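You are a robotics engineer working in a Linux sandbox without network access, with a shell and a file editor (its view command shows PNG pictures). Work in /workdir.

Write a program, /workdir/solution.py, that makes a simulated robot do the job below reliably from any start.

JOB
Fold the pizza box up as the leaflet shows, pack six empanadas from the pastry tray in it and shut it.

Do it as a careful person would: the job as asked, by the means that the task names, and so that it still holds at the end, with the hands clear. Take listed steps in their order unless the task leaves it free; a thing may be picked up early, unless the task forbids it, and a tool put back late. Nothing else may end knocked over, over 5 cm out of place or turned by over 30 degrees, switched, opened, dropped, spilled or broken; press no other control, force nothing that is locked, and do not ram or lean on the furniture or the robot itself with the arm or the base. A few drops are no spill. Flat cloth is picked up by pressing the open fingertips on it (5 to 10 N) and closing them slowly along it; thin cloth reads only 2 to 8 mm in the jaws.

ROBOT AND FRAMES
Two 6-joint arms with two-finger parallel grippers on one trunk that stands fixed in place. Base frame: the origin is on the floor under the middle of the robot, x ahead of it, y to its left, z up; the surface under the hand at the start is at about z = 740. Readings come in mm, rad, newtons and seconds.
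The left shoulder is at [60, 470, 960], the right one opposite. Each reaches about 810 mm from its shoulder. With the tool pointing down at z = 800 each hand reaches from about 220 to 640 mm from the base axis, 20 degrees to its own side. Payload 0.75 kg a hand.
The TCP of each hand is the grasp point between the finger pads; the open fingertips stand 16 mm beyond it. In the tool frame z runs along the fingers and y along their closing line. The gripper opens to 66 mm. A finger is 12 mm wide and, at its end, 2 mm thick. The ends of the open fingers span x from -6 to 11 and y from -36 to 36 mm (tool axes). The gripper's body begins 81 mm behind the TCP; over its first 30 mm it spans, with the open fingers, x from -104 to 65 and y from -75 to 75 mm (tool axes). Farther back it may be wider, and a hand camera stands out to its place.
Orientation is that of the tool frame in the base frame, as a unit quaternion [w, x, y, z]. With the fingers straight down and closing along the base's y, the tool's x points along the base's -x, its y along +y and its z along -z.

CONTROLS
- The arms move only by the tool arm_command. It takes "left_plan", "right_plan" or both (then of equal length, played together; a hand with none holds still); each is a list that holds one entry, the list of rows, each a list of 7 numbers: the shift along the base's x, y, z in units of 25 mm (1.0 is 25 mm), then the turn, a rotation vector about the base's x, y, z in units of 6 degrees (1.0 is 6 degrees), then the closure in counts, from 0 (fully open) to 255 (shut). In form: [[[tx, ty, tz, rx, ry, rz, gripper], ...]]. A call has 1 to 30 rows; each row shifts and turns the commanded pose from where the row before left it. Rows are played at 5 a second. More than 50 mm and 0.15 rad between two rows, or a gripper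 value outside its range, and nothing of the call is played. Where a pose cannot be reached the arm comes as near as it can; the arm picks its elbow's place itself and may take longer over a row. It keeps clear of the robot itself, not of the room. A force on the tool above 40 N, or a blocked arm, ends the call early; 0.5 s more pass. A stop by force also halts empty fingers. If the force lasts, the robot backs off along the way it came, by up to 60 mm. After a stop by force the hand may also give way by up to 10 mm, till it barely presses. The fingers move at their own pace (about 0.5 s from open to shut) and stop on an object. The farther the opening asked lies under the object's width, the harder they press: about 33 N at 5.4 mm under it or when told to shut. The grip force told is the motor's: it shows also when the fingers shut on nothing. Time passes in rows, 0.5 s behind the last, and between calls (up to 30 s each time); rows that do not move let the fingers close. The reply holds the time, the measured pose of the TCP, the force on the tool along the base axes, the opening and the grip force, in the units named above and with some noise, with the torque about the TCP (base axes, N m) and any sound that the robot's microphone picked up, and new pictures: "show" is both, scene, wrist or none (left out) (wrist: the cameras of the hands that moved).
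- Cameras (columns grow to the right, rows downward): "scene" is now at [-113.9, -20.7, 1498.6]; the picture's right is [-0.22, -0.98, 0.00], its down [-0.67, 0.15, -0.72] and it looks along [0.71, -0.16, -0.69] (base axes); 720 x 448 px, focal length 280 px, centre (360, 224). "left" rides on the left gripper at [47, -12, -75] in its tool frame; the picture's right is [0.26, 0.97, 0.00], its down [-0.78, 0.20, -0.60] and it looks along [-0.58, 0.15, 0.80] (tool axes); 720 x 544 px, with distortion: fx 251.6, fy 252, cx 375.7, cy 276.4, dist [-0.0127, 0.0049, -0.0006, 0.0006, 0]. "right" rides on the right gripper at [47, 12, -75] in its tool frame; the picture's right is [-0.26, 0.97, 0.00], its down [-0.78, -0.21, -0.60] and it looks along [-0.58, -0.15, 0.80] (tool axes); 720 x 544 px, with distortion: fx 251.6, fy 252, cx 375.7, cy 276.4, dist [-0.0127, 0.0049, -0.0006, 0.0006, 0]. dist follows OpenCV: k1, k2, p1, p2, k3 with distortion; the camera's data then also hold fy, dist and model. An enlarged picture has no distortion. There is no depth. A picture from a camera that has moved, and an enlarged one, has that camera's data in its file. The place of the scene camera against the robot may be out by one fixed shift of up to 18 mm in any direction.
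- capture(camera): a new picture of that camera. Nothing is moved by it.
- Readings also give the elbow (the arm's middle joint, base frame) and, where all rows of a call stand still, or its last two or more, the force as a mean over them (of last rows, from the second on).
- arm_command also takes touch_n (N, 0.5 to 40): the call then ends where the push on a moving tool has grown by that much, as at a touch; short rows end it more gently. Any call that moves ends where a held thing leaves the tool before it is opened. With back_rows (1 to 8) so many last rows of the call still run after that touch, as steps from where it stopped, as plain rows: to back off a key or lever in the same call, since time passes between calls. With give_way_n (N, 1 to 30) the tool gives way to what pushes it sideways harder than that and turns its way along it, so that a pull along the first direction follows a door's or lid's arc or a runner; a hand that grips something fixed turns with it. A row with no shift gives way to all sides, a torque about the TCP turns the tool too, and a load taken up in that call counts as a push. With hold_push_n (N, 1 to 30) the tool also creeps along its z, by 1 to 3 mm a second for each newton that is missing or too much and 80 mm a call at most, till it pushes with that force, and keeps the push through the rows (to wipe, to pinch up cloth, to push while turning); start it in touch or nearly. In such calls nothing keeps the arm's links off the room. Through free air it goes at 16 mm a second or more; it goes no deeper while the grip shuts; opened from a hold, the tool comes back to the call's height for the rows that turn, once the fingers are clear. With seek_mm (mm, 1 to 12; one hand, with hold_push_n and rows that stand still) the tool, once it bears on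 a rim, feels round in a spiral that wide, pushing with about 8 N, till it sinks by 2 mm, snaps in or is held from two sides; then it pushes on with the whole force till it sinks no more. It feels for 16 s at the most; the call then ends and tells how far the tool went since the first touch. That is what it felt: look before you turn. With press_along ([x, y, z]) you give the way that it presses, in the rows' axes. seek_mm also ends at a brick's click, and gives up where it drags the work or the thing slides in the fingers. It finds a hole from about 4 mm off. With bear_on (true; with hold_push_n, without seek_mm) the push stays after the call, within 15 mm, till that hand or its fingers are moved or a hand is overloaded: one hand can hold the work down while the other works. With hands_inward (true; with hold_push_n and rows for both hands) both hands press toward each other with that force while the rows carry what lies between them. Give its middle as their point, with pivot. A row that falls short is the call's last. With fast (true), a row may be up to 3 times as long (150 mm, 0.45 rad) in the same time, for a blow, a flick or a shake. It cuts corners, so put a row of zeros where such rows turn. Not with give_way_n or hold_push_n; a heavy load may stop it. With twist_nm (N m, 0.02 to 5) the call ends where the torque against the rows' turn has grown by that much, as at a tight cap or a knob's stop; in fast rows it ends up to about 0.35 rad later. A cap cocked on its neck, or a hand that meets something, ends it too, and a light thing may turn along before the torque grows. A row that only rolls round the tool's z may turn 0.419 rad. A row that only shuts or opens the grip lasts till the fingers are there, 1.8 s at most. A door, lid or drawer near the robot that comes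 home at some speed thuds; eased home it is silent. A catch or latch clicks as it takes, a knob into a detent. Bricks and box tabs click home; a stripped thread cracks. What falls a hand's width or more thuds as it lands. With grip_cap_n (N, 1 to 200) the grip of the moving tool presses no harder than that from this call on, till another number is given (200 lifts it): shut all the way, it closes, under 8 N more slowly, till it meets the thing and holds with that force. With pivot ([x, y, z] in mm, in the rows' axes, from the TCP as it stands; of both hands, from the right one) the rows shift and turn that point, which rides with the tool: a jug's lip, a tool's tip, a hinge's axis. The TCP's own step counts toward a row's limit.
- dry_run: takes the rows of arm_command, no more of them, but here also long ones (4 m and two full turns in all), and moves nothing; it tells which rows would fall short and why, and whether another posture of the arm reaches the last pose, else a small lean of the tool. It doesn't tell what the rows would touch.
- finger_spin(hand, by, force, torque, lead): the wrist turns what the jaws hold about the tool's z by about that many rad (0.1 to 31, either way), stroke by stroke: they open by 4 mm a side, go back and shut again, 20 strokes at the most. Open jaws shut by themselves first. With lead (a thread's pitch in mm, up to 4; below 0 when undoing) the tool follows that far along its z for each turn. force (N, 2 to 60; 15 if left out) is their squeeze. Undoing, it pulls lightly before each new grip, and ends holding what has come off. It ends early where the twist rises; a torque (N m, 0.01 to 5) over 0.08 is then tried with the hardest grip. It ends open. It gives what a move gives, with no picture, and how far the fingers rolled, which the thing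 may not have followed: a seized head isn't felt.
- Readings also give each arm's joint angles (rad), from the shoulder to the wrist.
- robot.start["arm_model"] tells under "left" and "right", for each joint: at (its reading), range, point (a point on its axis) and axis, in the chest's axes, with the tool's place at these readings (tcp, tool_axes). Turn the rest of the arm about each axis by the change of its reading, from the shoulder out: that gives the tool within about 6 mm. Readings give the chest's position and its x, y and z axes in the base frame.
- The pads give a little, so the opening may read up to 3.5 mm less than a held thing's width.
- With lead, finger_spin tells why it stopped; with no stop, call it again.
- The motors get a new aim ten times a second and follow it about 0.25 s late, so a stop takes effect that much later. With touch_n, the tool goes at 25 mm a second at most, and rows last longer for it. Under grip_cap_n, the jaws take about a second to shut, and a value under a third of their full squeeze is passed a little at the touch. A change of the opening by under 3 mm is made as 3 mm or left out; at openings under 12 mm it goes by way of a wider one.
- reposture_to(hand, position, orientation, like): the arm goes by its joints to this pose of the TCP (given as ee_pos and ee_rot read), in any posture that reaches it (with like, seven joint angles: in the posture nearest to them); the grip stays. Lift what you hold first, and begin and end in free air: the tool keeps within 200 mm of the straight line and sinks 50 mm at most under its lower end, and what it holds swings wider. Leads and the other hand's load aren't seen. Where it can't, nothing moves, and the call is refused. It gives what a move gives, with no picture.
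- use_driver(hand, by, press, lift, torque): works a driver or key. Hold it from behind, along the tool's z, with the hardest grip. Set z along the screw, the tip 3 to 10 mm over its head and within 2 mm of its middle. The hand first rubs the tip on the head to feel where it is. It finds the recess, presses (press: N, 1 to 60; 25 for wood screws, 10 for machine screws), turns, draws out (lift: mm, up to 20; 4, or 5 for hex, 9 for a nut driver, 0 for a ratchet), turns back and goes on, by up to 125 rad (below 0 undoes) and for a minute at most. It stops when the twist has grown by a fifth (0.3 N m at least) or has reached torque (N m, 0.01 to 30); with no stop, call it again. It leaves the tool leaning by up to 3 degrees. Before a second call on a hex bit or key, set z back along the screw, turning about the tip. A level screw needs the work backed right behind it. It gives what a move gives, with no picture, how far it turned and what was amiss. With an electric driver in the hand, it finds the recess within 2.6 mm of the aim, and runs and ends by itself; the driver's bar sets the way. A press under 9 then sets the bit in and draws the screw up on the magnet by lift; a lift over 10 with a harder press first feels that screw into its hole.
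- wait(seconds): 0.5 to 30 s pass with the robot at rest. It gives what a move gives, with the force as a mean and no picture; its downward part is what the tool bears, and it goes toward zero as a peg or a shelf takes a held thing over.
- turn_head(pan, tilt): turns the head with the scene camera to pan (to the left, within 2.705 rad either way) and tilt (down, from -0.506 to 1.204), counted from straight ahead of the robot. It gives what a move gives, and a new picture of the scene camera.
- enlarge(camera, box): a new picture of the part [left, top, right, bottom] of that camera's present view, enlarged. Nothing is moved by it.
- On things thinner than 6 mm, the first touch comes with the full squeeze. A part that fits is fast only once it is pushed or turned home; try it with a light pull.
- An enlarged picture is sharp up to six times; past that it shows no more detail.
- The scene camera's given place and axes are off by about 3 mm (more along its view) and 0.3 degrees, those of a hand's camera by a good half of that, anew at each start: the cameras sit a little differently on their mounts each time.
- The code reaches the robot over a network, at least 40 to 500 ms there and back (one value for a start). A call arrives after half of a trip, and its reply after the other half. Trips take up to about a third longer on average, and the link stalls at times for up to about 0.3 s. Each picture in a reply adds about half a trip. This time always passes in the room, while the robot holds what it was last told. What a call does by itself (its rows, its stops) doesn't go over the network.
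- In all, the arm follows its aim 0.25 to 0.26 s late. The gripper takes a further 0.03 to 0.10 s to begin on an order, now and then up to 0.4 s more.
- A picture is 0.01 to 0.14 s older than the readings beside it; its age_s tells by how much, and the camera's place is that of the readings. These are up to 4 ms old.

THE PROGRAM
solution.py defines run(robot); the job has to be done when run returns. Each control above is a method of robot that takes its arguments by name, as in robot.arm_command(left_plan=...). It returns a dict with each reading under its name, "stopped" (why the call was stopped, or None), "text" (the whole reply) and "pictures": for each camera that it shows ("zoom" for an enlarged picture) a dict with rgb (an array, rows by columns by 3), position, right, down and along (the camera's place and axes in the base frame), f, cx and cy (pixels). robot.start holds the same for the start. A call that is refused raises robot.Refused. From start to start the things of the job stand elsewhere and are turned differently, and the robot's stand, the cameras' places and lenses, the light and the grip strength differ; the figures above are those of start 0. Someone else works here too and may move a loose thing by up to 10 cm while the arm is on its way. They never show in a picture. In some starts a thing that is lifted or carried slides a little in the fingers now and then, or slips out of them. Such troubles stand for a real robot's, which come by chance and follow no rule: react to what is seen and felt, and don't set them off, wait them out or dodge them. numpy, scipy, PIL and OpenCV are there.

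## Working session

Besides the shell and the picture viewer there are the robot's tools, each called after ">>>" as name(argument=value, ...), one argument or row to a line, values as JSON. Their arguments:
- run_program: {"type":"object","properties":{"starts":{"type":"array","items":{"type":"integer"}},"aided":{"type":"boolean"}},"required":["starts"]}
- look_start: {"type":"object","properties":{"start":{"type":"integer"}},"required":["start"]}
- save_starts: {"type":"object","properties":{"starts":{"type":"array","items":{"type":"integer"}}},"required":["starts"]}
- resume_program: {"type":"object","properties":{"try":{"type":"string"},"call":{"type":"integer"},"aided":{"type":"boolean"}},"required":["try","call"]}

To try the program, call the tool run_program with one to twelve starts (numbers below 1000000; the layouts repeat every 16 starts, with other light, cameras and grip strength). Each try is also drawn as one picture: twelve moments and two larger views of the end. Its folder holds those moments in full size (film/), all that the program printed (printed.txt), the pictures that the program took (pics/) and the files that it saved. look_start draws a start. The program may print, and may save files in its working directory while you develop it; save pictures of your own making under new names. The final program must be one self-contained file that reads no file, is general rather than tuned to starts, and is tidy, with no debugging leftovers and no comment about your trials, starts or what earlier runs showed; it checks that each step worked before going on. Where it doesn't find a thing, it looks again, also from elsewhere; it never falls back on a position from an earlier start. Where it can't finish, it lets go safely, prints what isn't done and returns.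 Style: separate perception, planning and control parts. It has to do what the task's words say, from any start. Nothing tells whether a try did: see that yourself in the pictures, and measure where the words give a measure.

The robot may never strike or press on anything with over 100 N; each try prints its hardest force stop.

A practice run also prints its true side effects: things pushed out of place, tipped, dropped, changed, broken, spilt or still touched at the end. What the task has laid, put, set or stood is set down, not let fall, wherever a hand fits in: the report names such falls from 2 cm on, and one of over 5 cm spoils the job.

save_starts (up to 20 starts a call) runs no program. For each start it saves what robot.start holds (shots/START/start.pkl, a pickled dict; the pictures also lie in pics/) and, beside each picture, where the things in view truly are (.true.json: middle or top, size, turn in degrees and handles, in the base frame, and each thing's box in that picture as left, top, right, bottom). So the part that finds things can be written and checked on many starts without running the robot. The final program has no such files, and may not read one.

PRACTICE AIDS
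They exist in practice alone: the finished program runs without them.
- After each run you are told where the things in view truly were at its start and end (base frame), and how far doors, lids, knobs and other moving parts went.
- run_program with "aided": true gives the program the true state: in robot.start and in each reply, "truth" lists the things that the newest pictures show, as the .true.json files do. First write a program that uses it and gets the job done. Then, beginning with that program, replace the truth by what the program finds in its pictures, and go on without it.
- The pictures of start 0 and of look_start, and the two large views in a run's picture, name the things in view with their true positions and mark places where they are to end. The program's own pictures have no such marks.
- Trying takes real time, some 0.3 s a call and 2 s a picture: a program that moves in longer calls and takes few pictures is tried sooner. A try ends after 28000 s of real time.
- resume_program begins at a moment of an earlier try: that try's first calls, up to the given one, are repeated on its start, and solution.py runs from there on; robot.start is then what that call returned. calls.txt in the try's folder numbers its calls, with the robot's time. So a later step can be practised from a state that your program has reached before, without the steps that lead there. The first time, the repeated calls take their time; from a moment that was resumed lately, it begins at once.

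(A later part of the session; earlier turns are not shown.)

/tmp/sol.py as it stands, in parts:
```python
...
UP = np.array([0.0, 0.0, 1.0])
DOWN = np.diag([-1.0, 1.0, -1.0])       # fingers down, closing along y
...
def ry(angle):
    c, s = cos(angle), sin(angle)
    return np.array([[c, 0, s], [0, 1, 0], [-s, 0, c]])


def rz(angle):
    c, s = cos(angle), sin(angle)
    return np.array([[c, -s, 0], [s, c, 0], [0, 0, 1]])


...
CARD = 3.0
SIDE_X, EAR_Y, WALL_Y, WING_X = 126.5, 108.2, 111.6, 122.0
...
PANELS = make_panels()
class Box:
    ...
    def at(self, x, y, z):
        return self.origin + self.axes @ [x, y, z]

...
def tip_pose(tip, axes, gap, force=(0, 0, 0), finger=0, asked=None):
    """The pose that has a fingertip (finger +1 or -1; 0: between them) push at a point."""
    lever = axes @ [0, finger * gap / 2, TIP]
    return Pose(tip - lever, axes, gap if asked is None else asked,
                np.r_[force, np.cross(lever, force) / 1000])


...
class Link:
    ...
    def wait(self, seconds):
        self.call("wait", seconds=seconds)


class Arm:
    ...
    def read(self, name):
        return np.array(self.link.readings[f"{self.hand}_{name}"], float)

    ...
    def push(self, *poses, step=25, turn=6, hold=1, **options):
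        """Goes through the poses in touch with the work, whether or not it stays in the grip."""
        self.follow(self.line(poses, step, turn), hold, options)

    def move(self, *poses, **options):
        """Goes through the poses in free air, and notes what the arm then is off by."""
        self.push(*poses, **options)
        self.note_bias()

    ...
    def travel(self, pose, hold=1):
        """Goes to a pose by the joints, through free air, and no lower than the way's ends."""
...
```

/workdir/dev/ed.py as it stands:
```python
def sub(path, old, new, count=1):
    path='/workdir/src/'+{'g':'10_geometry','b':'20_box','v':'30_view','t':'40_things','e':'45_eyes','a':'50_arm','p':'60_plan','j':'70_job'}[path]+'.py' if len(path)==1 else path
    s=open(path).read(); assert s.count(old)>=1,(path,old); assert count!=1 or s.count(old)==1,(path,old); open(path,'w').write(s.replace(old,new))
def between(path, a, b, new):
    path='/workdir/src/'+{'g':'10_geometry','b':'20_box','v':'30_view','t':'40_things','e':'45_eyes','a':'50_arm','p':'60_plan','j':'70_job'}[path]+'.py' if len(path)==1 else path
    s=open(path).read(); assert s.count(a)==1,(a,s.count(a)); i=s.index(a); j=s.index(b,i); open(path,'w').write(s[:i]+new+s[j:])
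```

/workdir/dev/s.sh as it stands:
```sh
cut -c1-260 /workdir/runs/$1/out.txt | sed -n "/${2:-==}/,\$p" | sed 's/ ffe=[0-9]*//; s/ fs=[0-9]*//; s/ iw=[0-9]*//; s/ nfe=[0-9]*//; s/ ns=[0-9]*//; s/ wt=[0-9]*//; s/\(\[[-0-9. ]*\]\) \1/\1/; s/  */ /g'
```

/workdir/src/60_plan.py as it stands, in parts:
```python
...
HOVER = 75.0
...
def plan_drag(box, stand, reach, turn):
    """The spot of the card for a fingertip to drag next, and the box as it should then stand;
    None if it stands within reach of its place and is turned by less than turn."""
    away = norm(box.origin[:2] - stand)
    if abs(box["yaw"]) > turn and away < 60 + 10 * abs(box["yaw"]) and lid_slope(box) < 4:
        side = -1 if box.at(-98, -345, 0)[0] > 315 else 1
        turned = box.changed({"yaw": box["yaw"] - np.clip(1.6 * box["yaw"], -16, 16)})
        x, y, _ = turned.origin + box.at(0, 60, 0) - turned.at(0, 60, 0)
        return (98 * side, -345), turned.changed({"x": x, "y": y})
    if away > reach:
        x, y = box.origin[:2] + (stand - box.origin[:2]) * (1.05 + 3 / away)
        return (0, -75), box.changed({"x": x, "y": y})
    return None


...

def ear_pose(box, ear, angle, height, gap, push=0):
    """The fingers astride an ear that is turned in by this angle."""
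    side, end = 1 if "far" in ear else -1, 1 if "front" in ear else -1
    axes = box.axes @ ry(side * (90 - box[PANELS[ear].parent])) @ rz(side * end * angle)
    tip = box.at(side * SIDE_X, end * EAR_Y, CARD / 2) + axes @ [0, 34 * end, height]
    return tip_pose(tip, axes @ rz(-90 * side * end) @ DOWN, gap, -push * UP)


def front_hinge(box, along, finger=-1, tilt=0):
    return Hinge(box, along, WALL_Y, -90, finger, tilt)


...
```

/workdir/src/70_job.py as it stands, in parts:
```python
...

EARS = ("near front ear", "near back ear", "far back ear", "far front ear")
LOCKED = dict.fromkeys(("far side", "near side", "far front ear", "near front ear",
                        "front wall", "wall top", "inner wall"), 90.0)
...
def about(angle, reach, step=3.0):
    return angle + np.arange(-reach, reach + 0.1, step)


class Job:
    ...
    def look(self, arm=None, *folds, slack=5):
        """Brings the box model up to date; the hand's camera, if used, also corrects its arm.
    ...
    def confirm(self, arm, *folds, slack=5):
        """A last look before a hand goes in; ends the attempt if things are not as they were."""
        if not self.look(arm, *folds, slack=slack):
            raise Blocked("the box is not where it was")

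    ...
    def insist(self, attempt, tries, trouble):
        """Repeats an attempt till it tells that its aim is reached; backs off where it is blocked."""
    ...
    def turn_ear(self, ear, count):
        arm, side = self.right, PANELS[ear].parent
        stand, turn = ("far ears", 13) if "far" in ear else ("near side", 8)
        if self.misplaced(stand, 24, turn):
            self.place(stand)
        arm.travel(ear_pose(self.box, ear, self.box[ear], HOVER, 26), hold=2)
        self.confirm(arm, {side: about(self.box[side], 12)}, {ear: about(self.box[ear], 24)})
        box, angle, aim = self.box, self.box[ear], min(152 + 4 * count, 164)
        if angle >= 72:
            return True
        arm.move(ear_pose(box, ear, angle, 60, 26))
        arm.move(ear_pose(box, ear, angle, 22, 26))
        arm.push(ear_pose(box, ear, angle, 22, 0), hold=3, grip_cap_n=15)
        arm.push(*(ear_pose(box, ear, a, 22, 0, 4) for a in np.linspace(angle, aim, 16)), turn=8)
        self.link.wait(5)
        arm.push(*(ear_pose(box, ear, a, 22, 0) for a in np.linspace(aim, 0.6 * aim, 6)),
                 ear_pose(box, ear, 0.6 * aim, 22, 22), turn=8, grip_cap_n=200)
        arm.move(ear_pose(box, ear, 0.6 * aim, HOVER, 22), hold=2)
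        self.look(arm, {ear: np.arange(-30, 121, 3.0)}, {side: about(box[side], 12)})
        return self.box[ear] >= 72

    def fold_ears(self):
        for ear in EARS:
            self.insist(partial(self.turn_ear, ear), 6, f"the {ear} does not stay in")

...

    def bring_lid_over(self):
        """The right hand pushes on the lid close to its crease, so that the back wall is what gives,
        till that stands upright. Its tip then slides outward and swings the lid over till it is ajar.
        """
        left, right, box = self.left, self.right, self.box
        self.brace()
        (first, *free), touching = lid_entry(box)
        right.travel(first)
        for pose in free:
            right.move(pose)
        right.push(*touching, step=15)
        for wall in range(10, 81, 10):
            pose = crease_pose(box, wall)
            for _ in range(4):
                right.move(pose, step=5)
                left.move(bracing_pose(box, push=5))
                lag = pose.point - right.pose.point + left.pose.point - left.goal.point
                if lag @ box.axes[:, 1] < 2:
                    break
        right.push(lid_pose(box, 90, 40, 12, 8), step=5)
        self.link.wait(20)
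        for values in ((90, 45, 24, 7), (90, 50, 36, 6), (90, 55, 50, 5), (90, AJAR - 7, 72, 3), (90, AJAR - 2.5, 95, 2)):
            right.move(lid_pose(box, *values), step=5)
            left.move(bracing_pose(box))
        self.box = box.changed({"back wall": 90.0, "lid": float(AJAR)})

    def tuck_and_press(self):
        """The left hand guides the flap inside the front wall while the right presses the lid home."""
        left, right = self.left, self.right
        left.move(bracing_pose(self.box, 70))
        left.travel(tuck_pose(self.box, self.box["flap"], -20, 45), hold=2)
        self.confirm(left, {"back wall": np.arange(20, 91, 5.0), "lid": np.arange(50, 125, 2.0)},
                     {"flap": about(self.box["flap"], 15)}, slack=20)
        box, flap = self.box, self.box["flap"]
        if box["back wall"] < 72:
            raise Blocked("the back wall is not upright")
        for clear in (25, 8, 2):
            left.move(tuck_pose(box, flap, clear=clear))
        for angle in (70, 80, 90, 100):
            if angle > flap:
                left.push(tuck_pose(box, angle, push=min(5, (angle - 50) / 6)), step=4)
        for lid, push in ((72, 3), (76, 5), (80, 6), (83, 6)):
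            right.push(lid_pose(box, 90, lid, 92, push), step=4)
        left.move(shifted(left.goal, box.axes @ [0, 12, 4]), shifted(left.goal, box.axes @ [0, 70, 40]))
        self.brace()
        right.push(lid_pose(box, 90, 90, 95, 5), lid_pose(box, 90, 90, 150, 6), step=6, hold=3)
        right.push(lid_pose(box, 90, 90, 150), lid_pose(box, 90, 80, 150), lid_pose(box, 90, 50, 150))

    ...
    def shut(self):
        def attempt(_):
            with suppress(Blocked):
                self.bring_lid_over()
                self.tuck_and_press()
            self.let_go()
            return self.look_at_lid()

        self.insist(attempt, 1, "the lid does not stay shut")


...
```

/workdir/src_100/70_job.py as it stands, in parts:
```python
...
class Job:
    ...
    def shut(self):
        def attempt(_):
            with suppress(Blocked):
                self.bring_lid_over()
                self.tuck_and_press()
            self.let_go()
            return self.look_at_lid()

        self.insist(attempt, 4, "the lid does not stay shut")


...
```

View /workdir/v/s.png

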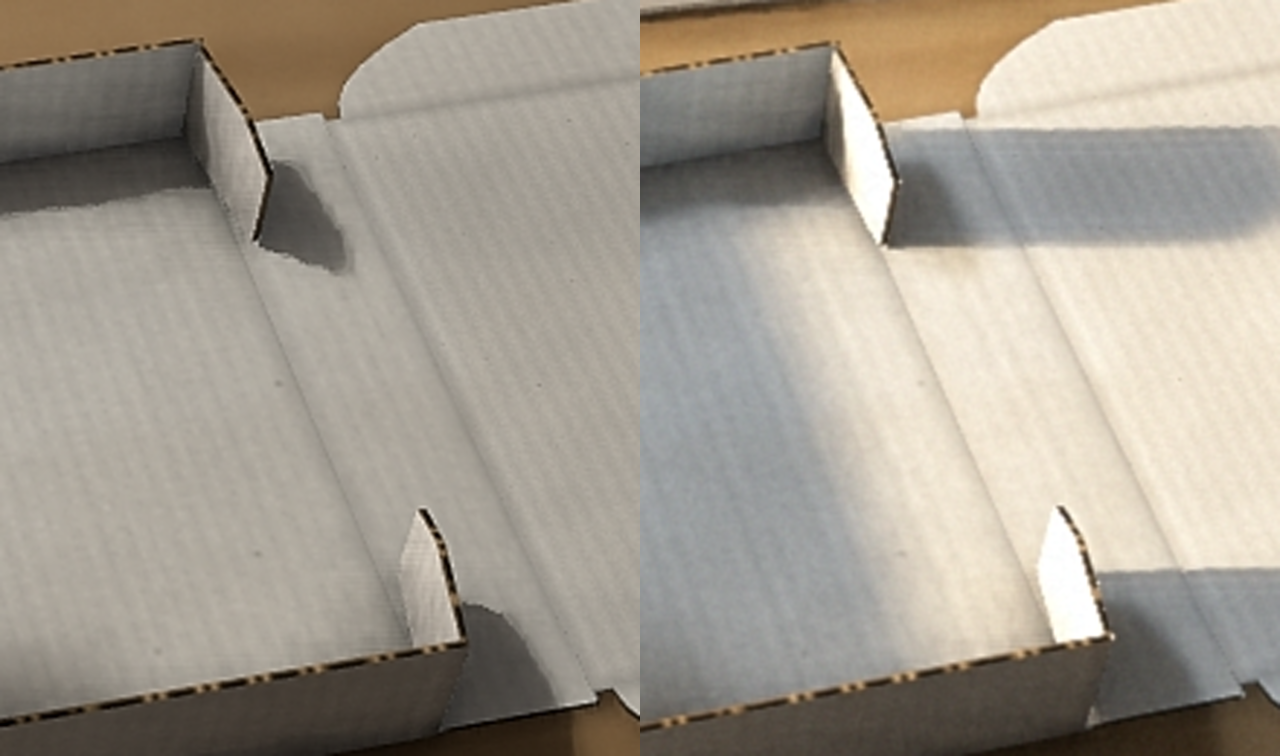

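```bash
cd /workdir && for r in runs/094_start* runs/100_start*; do grep -h -E "^  holding" $r/out.txt | head -1 | grep -oE " (fbe|nbe|fs|ns|l)=[-0-9]+" | tr '\n' ' ' | sed -E 's/(.*)( l=[0-9]+)(.*)/\2 \1 \3/'; echo " $r"; done | grep l= | sort; bash dev/s.sh 100_start49 '^CK1' | sed '/^CK2/q' | grep -E "be=" | cut -c1-130
```

```text
 l=13  fbe=84  fs=90    nbe=83  ns=89  runs/094_start40
 l=16  fbe=83  fs=89    nbe=82  ns=89  runs/094_start34
 l=16  fbe=84  fs=91    nbe=83  ns=89  runs/094_start42
 l=22  fbe=86  fs=91    nbe=82  ns=89  runs/100_start50
 l=27  fbe=85  fs=91    nbe=82  ns=89  runs/094_start44
 l=31  fbe=84  fs=91    nbe=81  ns=89  runs/100_start61
 l=35  fbe=83  fs=89    nbe=82  ns=89  runs/100_start52
 l=37  fbe=82  fs=89    nbe=82  ns=89  runs/094_start43
 l=38  fbe=82  fs=90    nbe=81  ns=89  runs/094_start38
 l=38  fbe=84  fs=89    nbe=82  ns=89  runs/100_start60
 l=39  fbe=81  fs=90    nbe=81  ns=89  runs/100_start54
 l=40  fbe=82  fs=89    nbe=81  ns=89  runs/094_start41
 l=40  fbe=82  fs=89    nbe=81  ns=89  runs/094_start47
 l=40  fbe=84  fs=90    nbe=82  ns=89  runs/094_start35
 l=41  fbe=82  fs=89    nbe=81  ns=89  runs/100_start51
 l=42  fbe=83  fs=90    nbe=81  ns=89  runs/094_start46
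 l=43  fbe=80  fs=89    nbe=82  ns=90  runs/100_start59
 l=43  fbe=84  fs=91    nbe=82  ns=90  runs/100_start63
 l=44  fbe=82  fs=90    nbe=81  ns=90  runs/100_start53
 l=51  fbe=81  fs=90    nbe=80  ns=90  runs/100_start49
CK1 call 149 t 358 real 442 fbe=-5-5 nbe=-11-11 [ 452.4 -343.6 -1.2]
 look#227 443,-341,1 e[ 5.7 3.5 -0. ] s0.77 w0.85 [ 1.2 -3.3 -2.2]/84 nbe=-11/-11 
 look#237 420,-313,13 e[5.5 3.6 0.1] s0.78 w0.70 [-0.2 1.8 1.7] nbe=81/82/80 
 look#259 409,-370,1 e[5.5 3.5 0.1] s0.79 w0.64 [-1.8 -0.6 0.3]/84 fbe=-5/-5 
 look#269 437,-344,-12 e[5.9 3.4 0.1] s0.81 w0.67 [-0.5 0.4 -0.3] fbe=81/82/81 
CK2 call 297 t 671 real 820 fbe=82 nbe=81 [ 415.3 -393.9 8.4]
```

```bash
cd /workdir && cp src_100/60_plan.py src/60_plan.py && python3 - <<'EOF'
import sys; sys.path.insert(0,'dev')
from ed import *
old=open('src_100/70_job.py').read()
a=old.index('    def bring_lid_over'); b=old.index('    def tuck_and_press')
between('j','    def bring_lid_over','    def tuck_and_press',old[a:b])
sub('j','self.insist(attempt, 1, "the lid does not stay shut")','self.insist(attempt, 4, "the lid does not stay shut")')
between('p','def ear_pose','def front_hinge','''# How far from its crease and how high an ear is gripped, the angle to turn it to, and the angle to
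# rest at. Back ears have to come fully square: standing out over the back wall, they would wedge it.
Ear = namedtuple("Ear", "reach height aim goal")
FRONT_EAR, BACK_EAR = Ear(34, 22, 152, 72), Ear(45, 27, 158, 86)


def ear_kind(ear):
    return FRONT_EAR if "front" in ear else BACK_EAR


def ear_pose(box, ear, angle, gap, lift=0, push=0):
    """The fingers astride an ear that is turned in by this angle."""
    side, end, kind = 1 if "far" in ear else -1, 1 if "front" in ear else -1, ear_kind(ear)
    axes = box.axes @ ry(side * (90 - box[PANELS[ear].parent])) @ rz(side * end * angle)
    tip = box.at(side * SIDE_X, end * EAR_Y, CARD / 2) + axes @ [0, end * kind.reach, kind.height + lift]
    return tip_pose(tip, axes @ rz(-90 * side * end) @ DOWN, gap, -push * UP)


''')
between('j','        arm.travel(ear_pose(self.box, ear, self.box[ear], HOVER, 26), hold=2)','    def fold_ears','''        arm.travel(ear_pose(self.box, ear, self.box[ear], 26, 53), hold=2)
        self.confirm(arm, {side: about(self.box[side], 12)}, {ear: about(self.box[ear], 24)})
        box, angle = self.box, self.box[ear]
        aim, goal = min(kind.aim + 4 * count, 166), kind.goal - max(0, count - 2)
        if angle >= goal:
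            return True
        arm.move(ear_pose(box, ear, angle, 26, 38))
        arm.move(ear_pose(box, ear, angle, 26))
        arm.push(ear_pose(box, ear, angle, 0), hold=3, grip_cap_n=15)
        arm.push(*(ear_pose(box, ear, a, 0, push=4) for a in np.linspace(angle, aim, 16)), turn=8)
        self.link.wait(5 + 5 * count)
        arm.push(*(ear_pose(box, ear, a, 0) for a in np.linspace(aim, 0.6 * aim, 6)),
                 ear_pose(box, ear, 0.6 * aim, 22), turn=8, grip_cap_n=200)
        arm.move(ear_pose(box, ear, 0.6 * aim, 22, 53), hold=2)
        self.look(arm, {ear: np.arange(-30, 121, 3.0)}, {side: about(box[side], 12)})
        return self.box[ear] >= goal

''')
sub('j','arm, side = self.right, PANELS[ear].parent','arm, side, kind = self.right, PANELS[ear].parent, ear_kind(ear)')
EOF
sed -n '/def turn_ear/,/def raise_front/p' src/70_job.py | head -12; bash dev/build.sh dev 2 /workdir/runs/100_start49/ck1.pkl
```

```text
    def turn_ear(self, ear, count):
        arm, side, kind = self.right, PANELS[ear].parent, ear_kind(ear)
        stand, turn = ("far ears", 13) if "far" in ear else ("near side", 8)
        if self.misplaced(stand, 24, turn):
            self.place(stand)
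        arm.travel(ear_pose(self.box, ear, self.box[ear], 26, 53), hold=2)
        self.confirm(arm, {side: about(self.box[side], 12)}, {ear: about(self.box[ear], 24)})
        box, angle = self.box, self.box[ear]
        aim, goal = min(kind.aim + 4 * count, 166), kind.goal - max(0, count - 2)
        if angle >= goal:
            return True
        arm.move(ear_pose(box, ear, angle, 26, 38))
```

>>> resume_program(
  try="100_start49",
  call=149,
  aided=true,
)

```text
start 49: the program ran to its end; ended at 616 s after 120 calls; force stops 1, the hardest at 49 N; side effects: none; picture: runs/105_start49/film.png
truly, at the start (base frame, mm): pizza box middle [456.0, -303.0, 741.0], turned -180.0 degrees; empanada middle [372.0, 192.0, 758.0], turned 6.0 degrees; pizza box inside top [456.0, -304.0, 743.0], turned -180.0 degrees; empanada middle [377.0, 109.0, 758.0], turned 2.0 degrees; empanada middle [498.0, 33.0, 758.0], turned 1.0 degrees; empanada middle [488.0, 199.0, 758.0], turned 0.0 degrees; empanada middle [493.0, 116.0, 758.0], turned 7.0 degrees; empanada middle [382.0, 26.0, 758.0], turned 8.0 degrees; pizza box front wall middle [455.0, -166.0, 741.0], turned to -0.0 degrees (shut 90.0, open 0.0); pizza box left side middle [607.0, -303.0, 741.0], turned to 0.0 degrees (shut 90.0, open 0.0); pizza box back wall middle [456.0, -439.0, 741.0], turned to -0.0 degrees (shut 90.0, open 0.0); pizza box wall top middle [455.0, -139.0, 741.0], turned to -0.0 degrees (shut 90.0, open 0.0); pizza box right side middle [304.0, -303.0, 741.0], turned to 0.0 degrees (shut 90.0, open 0.0); pizza box inner wall middle [455.0, -111.0, 741.0], turned to 0.0 degrees (shut 90.0, open 0.0); pizza box left front ear middle [606.0, -165.0, 741.0],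 turned to 0.0 degrees (shut 90.0, open 0.0); pizza box left back ear middle [607.0, -438.0, 741.0], turned to 0.0 degrees (shut 90.0, open 0.0)
truly, at the end (base frame, mm): pizza box middle [428.0, -392.0, 742.0], turned -174.0 degrees; empanada middle [372.0, 192.0, 758.0], turned 6.0 degrees; pizza box inside top [428.0, -393.0, 743.0], turned -174.0 degrees; empanada middle [377.0, 109.0, 758.0], turned 2.0 degrees; empanada middle [498.0, 33.0, 758.0], turned 1.0 degrees; empanada middle [488.0, 199.0, 758.0], turned 0.0 degrees; empanada middle [493.0, 116.0, 758.0], turned 7.0 degrees; empanada middle [382.0, 26.0, 758.0], turned 8.0 degrees; pizza box left front ear middle [516.0, -269.0, 770.0], turned to 82.0 degrees (shut 90.0, open 0.0); pizza box left side middle [557.0, -378.0, 766.0], turned to 82.2 degrees (shut 90.0, open 0.0); pizza box front wall middle [413.0, -256.0, 742.0], turned to 0.0 degrees (shut 90.0, open 0.0); pizza box wall top middle [410.0, -229.0, 742.0], turned to -0.0 degrees (shut 90.0, open 0.0); pizza box inner wall middle [407.0, -201.0, 742.0], turned to -0.0 degrees (shut 90.0, open 0.0); pizza box right front ear middle [315.0, -291.0, 770.0], turned to 82.2 degrees (shut 90.0, open 0.0); pizza box left back ear middle [541.0, -488.0, 769.0], turned to 90.7 degrees (shut 90.0, open 0.0); pizza box right side middle [299.0, -406.0, 766.0], turned to 82.5 degrees (shut 90.0, open 0.0)
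truly, parts that move: pizza box front wall turns from 90 (shut) to 0 (open) degrees: -0 at the start, -0 to 0.3 on the way, 0 at the end; pizza box left side turns from 90 (shut) to 0 (open) degrees: 0 at the start, 0 to 142.4 on the way, 82.2 at the end; pizza box back wall turns from 90 (shut) to 0 (open) degrees: -0 at the start, -0.3 to -0 on the way, -0 at the end; pizza box wall top turns from 90 (shut) to 0 (open) degrees: -0 at the start, -0 to -0 on the way, -0 at the end; pizza box right side turns from 90 (shut) to 0 (open) degrees: 0 at the start, 0 to 145.1 on the way, 82.5 at the end; pizza box inner wall turns from 90 (shut) to 0 (open) degrees: 0 at the start, 0 to 0 on the way, -0 at the end; pizza box left front ear turns from 90 (shut) to 0 (open) degrees: 0 at the start, -17.7 to 139.1 on the way, 82 at the end; pizza box left back ear turns from 90 (shut) to 0 (open) degrees: 0 at the start, -17.7 to 153.6 on the way, 90.7 at the end
```

```bash
cd /workdir && cut -c1-170 runs/$(ls runs | tail -1)/out.txt | grep -vE "s0\.[0-9]+ +$"
```

```text
== turning the ears in
  look#3 458,-340,-1 e[5.1 3.6 0. ] s0.66 w0.59 [-0.5  0.5 -0.3] ns=86/87 nfe=-12/-11 
  look#13 442,-355,-9 e[5.1 3.6 0.1] s0.73 w0.53 [-1.2 -0.3 -0.5] nfe=83/83 ns=84/84 
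  BLOCKED the right hand cannot reach [ 591. -690.  762.] ['drag:1613', 'push:954', 'line:929']
  BLOCKED the right hand cannot reach [ 590. -692.  762.] ['drag:1613', 'push:954', 'line:929']
  BLOCKED the right hand cannot reach [ 589. -694.  762.] ['drag:1613', 'push:954', 'line:929']
  BLOCKED the right hand cannot reach [ 588. -697.  762.] ['drag:1613', 'push:954', 'line:929']
  BLOCKED the right hand cannot reach [ 588. -699.  762.] ['drag:1613', 'push:954', 'line:929']
  placed near side in 53
  look#69 443,-340,1 e[5.6 3.4 0. ] s0.74 w0.79 [ 1.1 -3.3 -2.1] ns=83/84 nbe=-10/-11 
  look#79 442,-329,4 e[ 5.8  3.4 -0.1] s0.78 w0.64 [2.2 2.7 1.8] nbe=91/91 ns=81/82 
  placed far ears in 12
  look#94 409,-376,-0 e[5.6 3.4 0.3] s0.80 w0.65 [-3.2 -0.8  0.8] fs=85/84 fbe=-4/-5 
  look#104 415,-368,-3 e[5.8 3.4 0.3] s0.80 w0.65 [-0.4  0.2 -0.4] fbe=89/91 fs=84/84 
  look#107 415,-368,-3 e[5.6 3.5 0.3] s0.79 w0.73 [-0.9 -0.3  0.6] fs=85/84 ffe=-5/-5 
  look#117 433,-388,6 e[5.6 3.4 0.3] s0.79 w0.84 [ 1.   0.7 -0.3] ffe=83/82 fs=83/82 
CK2 call 118 t 615 real 353 fbe=91 ffe=82 fs=82 nbe=91 nfe=82 ns=82 [ 427.7 -391.7    6.1]
DONE ([], [])
END real 355 cpu 21
```

```bash
cd /workdir && python3 - <<'EOF'
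import sys; sys.path.insert(0,'dev')
from ed import *
between('p','# How far from its crease and how high an ear','def front_hinge','''# For each ear, the angle to turn it to and the angle to rest at. The back ears have to come fully
# square: standing out over the back wall, they would wedge it.
EARS = {"near front ear": (149, 76), "near back ear": (157, 86),
        "far back ear": (157, 86), "far front ear": (149, 76)}


def ear_pose(box, ear, angle, gap, lift=0, push=0):
    """The fingers astride an ear that is turned in by this angle."""
    side, end = 1 if "far" in ear else -1, 1 if "front" in ear else -1
    axes = box.axes @ ry(side * (90 - box[PANELS[ear].parent])) @ rz(side * end * angle)
    tip = box.at(side * SIDE_X, end * EAR_Y, CARD / 2) + axes @ [0, 45 * end, 27 + lift]
    return tip_pose(tip, axes @ rz(-90 * side * end) @ DOWN, gap, -push * UP)


''')
sub('j','EARS = ("near front ear", "near back ear", "far back ear", "far front ear")\n','')
sub('j','arm, side, kind = self.right, PANELS[ear].parent, ear_kind(ear)','arm, side, (aim, goal) = self.right, PANELS[ear].parent, EARS[ear]')
sub('j','min(kind.aim + 4 * count, 166), kind.goal - max(0, count - 2)','min(aim + 4 * count, 166), goal - max(0, count - 2)')
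sub('p','''        side = -1 if box.at(-98, -345, 0)[0] > 315 else 1
''','''        spot = np.clip(330 - box.at(0, -345, 0)[0], -98, 98), -345
''')
sub('p','return (98 * side, -345), turned.changed','return spot, turned.changed')
EOF
bash dev/s.sh 100_start59 '^CK6' | grep -vE "look#|packed" | sed -E 's/\(\[\(.*//' | cut -c1-140 | head -120
```

```text
CK6 call 718 t 1641 real 2337 bw=4 fbe=80 fw=97 f=51 fw=90 l=14 nbe=82 nw=97 [ 411.3 -217.6 0.2]
== packing six empanadas
 hover err [1.7 7.3] 0 scene err [3.1 5. ]
 lower -1.8/-6 xy[1.1 1.2]
 grip right 45.2 45.2 lean [ 1.3 20. ]
 lower -3.4/-9 xy[0.1 0.1]
 carry right [422.1 64. ] True 
 hover err [4.7 5.5] 0 scene err [3.5 5.9]
 lower -4.8/-9 xy[ 1.8 -1.3]
 grip left 44.5 44.5 lean [ 0.4 -12. ]
 lower -4.0/-9 xy[ 2.7 -2. ]
 carry left [505.5 62.9] True 
 hover err [1.7 7.2] 0 scene err [3.3 5.1]
 lower 2.2/0 xy[2. 1.3]
 grip right 44.0 44.0 lean [ 0.2 20. ]
 lower 2.2/0 xy[2.5 0.7]
 carry right [418.3 63.1] True 
 hover err [2.9 4.2] 1 scene err [2.2 4.2]
 lower -3.8/-6 xy[-0.5 0.4]
 grip left 44.9 44.9 lean [0. 0.]
 lower 2.5/0 xy[0.1 0.3]
 carry left [424.2 179.2] True 
 hover err [2. 6.7] 2 scene err [2.7 3.7]
 lower -1.9/-6 xy[1.3 1.1]
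 grip right 44.7 44.7 lean [ 0.1 20. ]
 lower -3.6/-9 xy[0.2 0.8]
 carry right [414.7 64.7] True 
 hover err [2.3 0.5] -3 scene err [3.9 6. ]
 BLOCKED the left hand cannot reach [587. 63. 763.] ['attempt:1946', 'g:2090', 'carry:1901']
 hover err [ 2.7 -0.4] -5 scene err [3.5 5.9]
 lower 13.8/6 xy[ 0.9 -1. ]
 carry left [591.5 58.9] False 
 hover err [2.3 1.1] -4 scene err [3.9 6.1]
 lower 8.6/4 xy[-0.7 0.3]
 grip left 34.4 34.4 lean [ 10.2 -34.5]
 carry left [591.9 59.1] False 
 hover err [ 2.4 -0.2] -3 scene err [3.1 6. ]
 lower 30.9/27 xy[ 2.6 -0.6]
 carry left [597.1 59. ] False 
 hover err [3.5 5.5] 1 scene err [2.7 5.4]
 lower 6.5/3 xy[ 1.7 -0.8]
 grip left 44.7 44.7 lean [-0. -0.]
 lower 1.2/-3 xy[ 0.8 -2.1]
 carry left [510.7 176.4] True 
 hover err [1.8 7.3] 1 scene err [2.6 5.7]
 lower -1.7/-6 xy[2. 1.6]
 grip right 44.5 44.5 lean [-0.1 20. ]
 lower -3.2/-6 xy[1.5 1.3]
 carry right [420.6 59.7] True 
 hover err [ 2.4 -0.9] -6 scene err [3.2 6. ]
 lower 11.9/9 xy[ 3.9 -2. ]
 grip left 30.8 30.8 lean [ 14.9 -28.2]
 carry left [597.2 59. ] False 
 hover err [3.2 0.9] -5 scene err [3.1 6.8]
 lower 25.1/21 xy[ 3.7 -0.3]
 carry left [603.1 59.8] False 
 hover err [ 3.3 -0.4] -5 scene err [2.9 7. ]
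 lower 23.9/15 xy[ 1.9 -0.4]
 carry left [602.9 60. ] False 
 hover err [ 4.1 -1.4] -6 scene err [3.1 6.8]
 lower 11.8/7 xy[-1.8 -1.2]
 grip left 33.2 33.2 lean [ 16.2 -31.6]
 carry left [603.1 59.8] False 
 hover err [4.1 2.8] 0 scene err [4.1 5.1]
 lower 31.1/27 xy[ 1.3 -1.9]
 carry left [595.1 175.1] False 
 hover err [3.8 1.9] -1 scene err [4. 5.]
 lower 10.3/6 xy[ 1.5 -1.1]
 grip left 36.7 36.7 lean [ -0.6 -28. ]
 stop#1237 held bring:1882
 carry left [595. 175.] False 
 hover err [3.9 4. ] -1 scene err [3.3 5. ]
 lower 9.9/6 xy[ 2.4 -2.3]
 grip left 37.0 37.0 lean [ -0.6 -28. ]
 carry left [596.3 174. ] False 
 hover err [3. 2.7] -3 scene err [3.2 5.1]
 lower 5.9/7 xy[-1. -0.3]
 grip left 0.0 0.0 lean [ 2.1 -23.9]
 carry left [600.2 173.1] False 
 hover err [4.1 4.8] 1 scene err [2.8 6. ]
 lower 5.7/3 xy[ 1.3 -0.2]
 grip left 44.0 44.0 lean [0. 0.]
 lower 5.1/3 xy[ 0.1 -0.1]
 carry left [515.8 166. ] True 
 hover err [0.6 8.1] 2 scene err [2.8 5.4]
 lower 25.6/21 xy[0.8 1.8]
 carry right [419.8 62.4] False 
 hover err [2. 8.3] 1 scene err [3. 5.6]
 lower -1.7/-6 xy[0.1 1.5]
 grip right 44.7 44.7 lean [ 0.6 20. ]
 lower -2.9/-6 xy[-0.3 1.3]
 carry right [420. 62.6] True 
 hover err [ 2.8 -1.5] -5 scene err [3.5 6.7]
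 lower 8.8/0 xy[ 1.1 -1.1]
 grip left 35.8 35.8 lean [ 18.1 -30.4]
 carry left [609.5 61.7] False 
 hover err [ 3.6 -1.6] -6 scene err [ 5.2 10.2]
 lower 26.2/21 xy[ 0.9 -1.8]
 carry left [613.2 65.2] False 
 hover err [ 3.6 -0.8] -6 scene err [4.2 5.1]
 lower 8.7/4 xy[-1.1 -1. ]
 grip left 39.3 39.3 lean [ 19. -29.8]
 carry left [612.2 60.1] False 
 hover err [ 2.8 -0.6] -5 scene err [3.2 6. ]
 lower 33.3/27 xy[ 3.1 -1.4]
 carry left [612.2 61. ] False 
 hover err [2.9 0.5] -3 scene err [ 3.6 10.6]
 lower 27.5/21 xy[ 4.2 -0.2]
 carry left [612.6 65.6] False 
 hover err [ 3.4 -1.3] -5 scene err [ 4.5 11.2]
 lower 27.7/21 xy[ 1.8 -1.6]
 carry left [613.5 66.2] False 
 hover err [ 3.6 -2.1] -6 scene err [ 5. 10.6]
 lower 20.5/15 xy[ 4. -1.]
 carry left [614. 65.6] False 
 hover err [ 3.3 -0.2] -4 scene err [ 3.9 10.8]
 lower 16.4/9 xy[ 3.3 -0.9]
 carry left [612.9 65.8] False 
 hover err [ 3.1 -0.1] -4 scene err [ 4.3 10.9]
 lower -4.8/-9 xy[-0.9 -1.5]
```

```bash
cd /workdir && ls src && wc -l src/*.py && ls runs | tail -8
```

```text
10_geometry.py
20_box.py
30_view.py
40_things.py
45_eyes.py
50_arm.py
60_plan.py
70_job.py
   76 src/10_geometry.py
  134 src/20_box.py
  272 src/30_view.py
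  114 src/40_things.py
   65 src/45_eyes.py
  346 src/50_arm.py
  430 src/60_plan.py
  611 src/70_job.py
 2048 total
100_start59
100_start60
100_start61
100_start63
102_start49
103_start49
104_start49
105_start49
```

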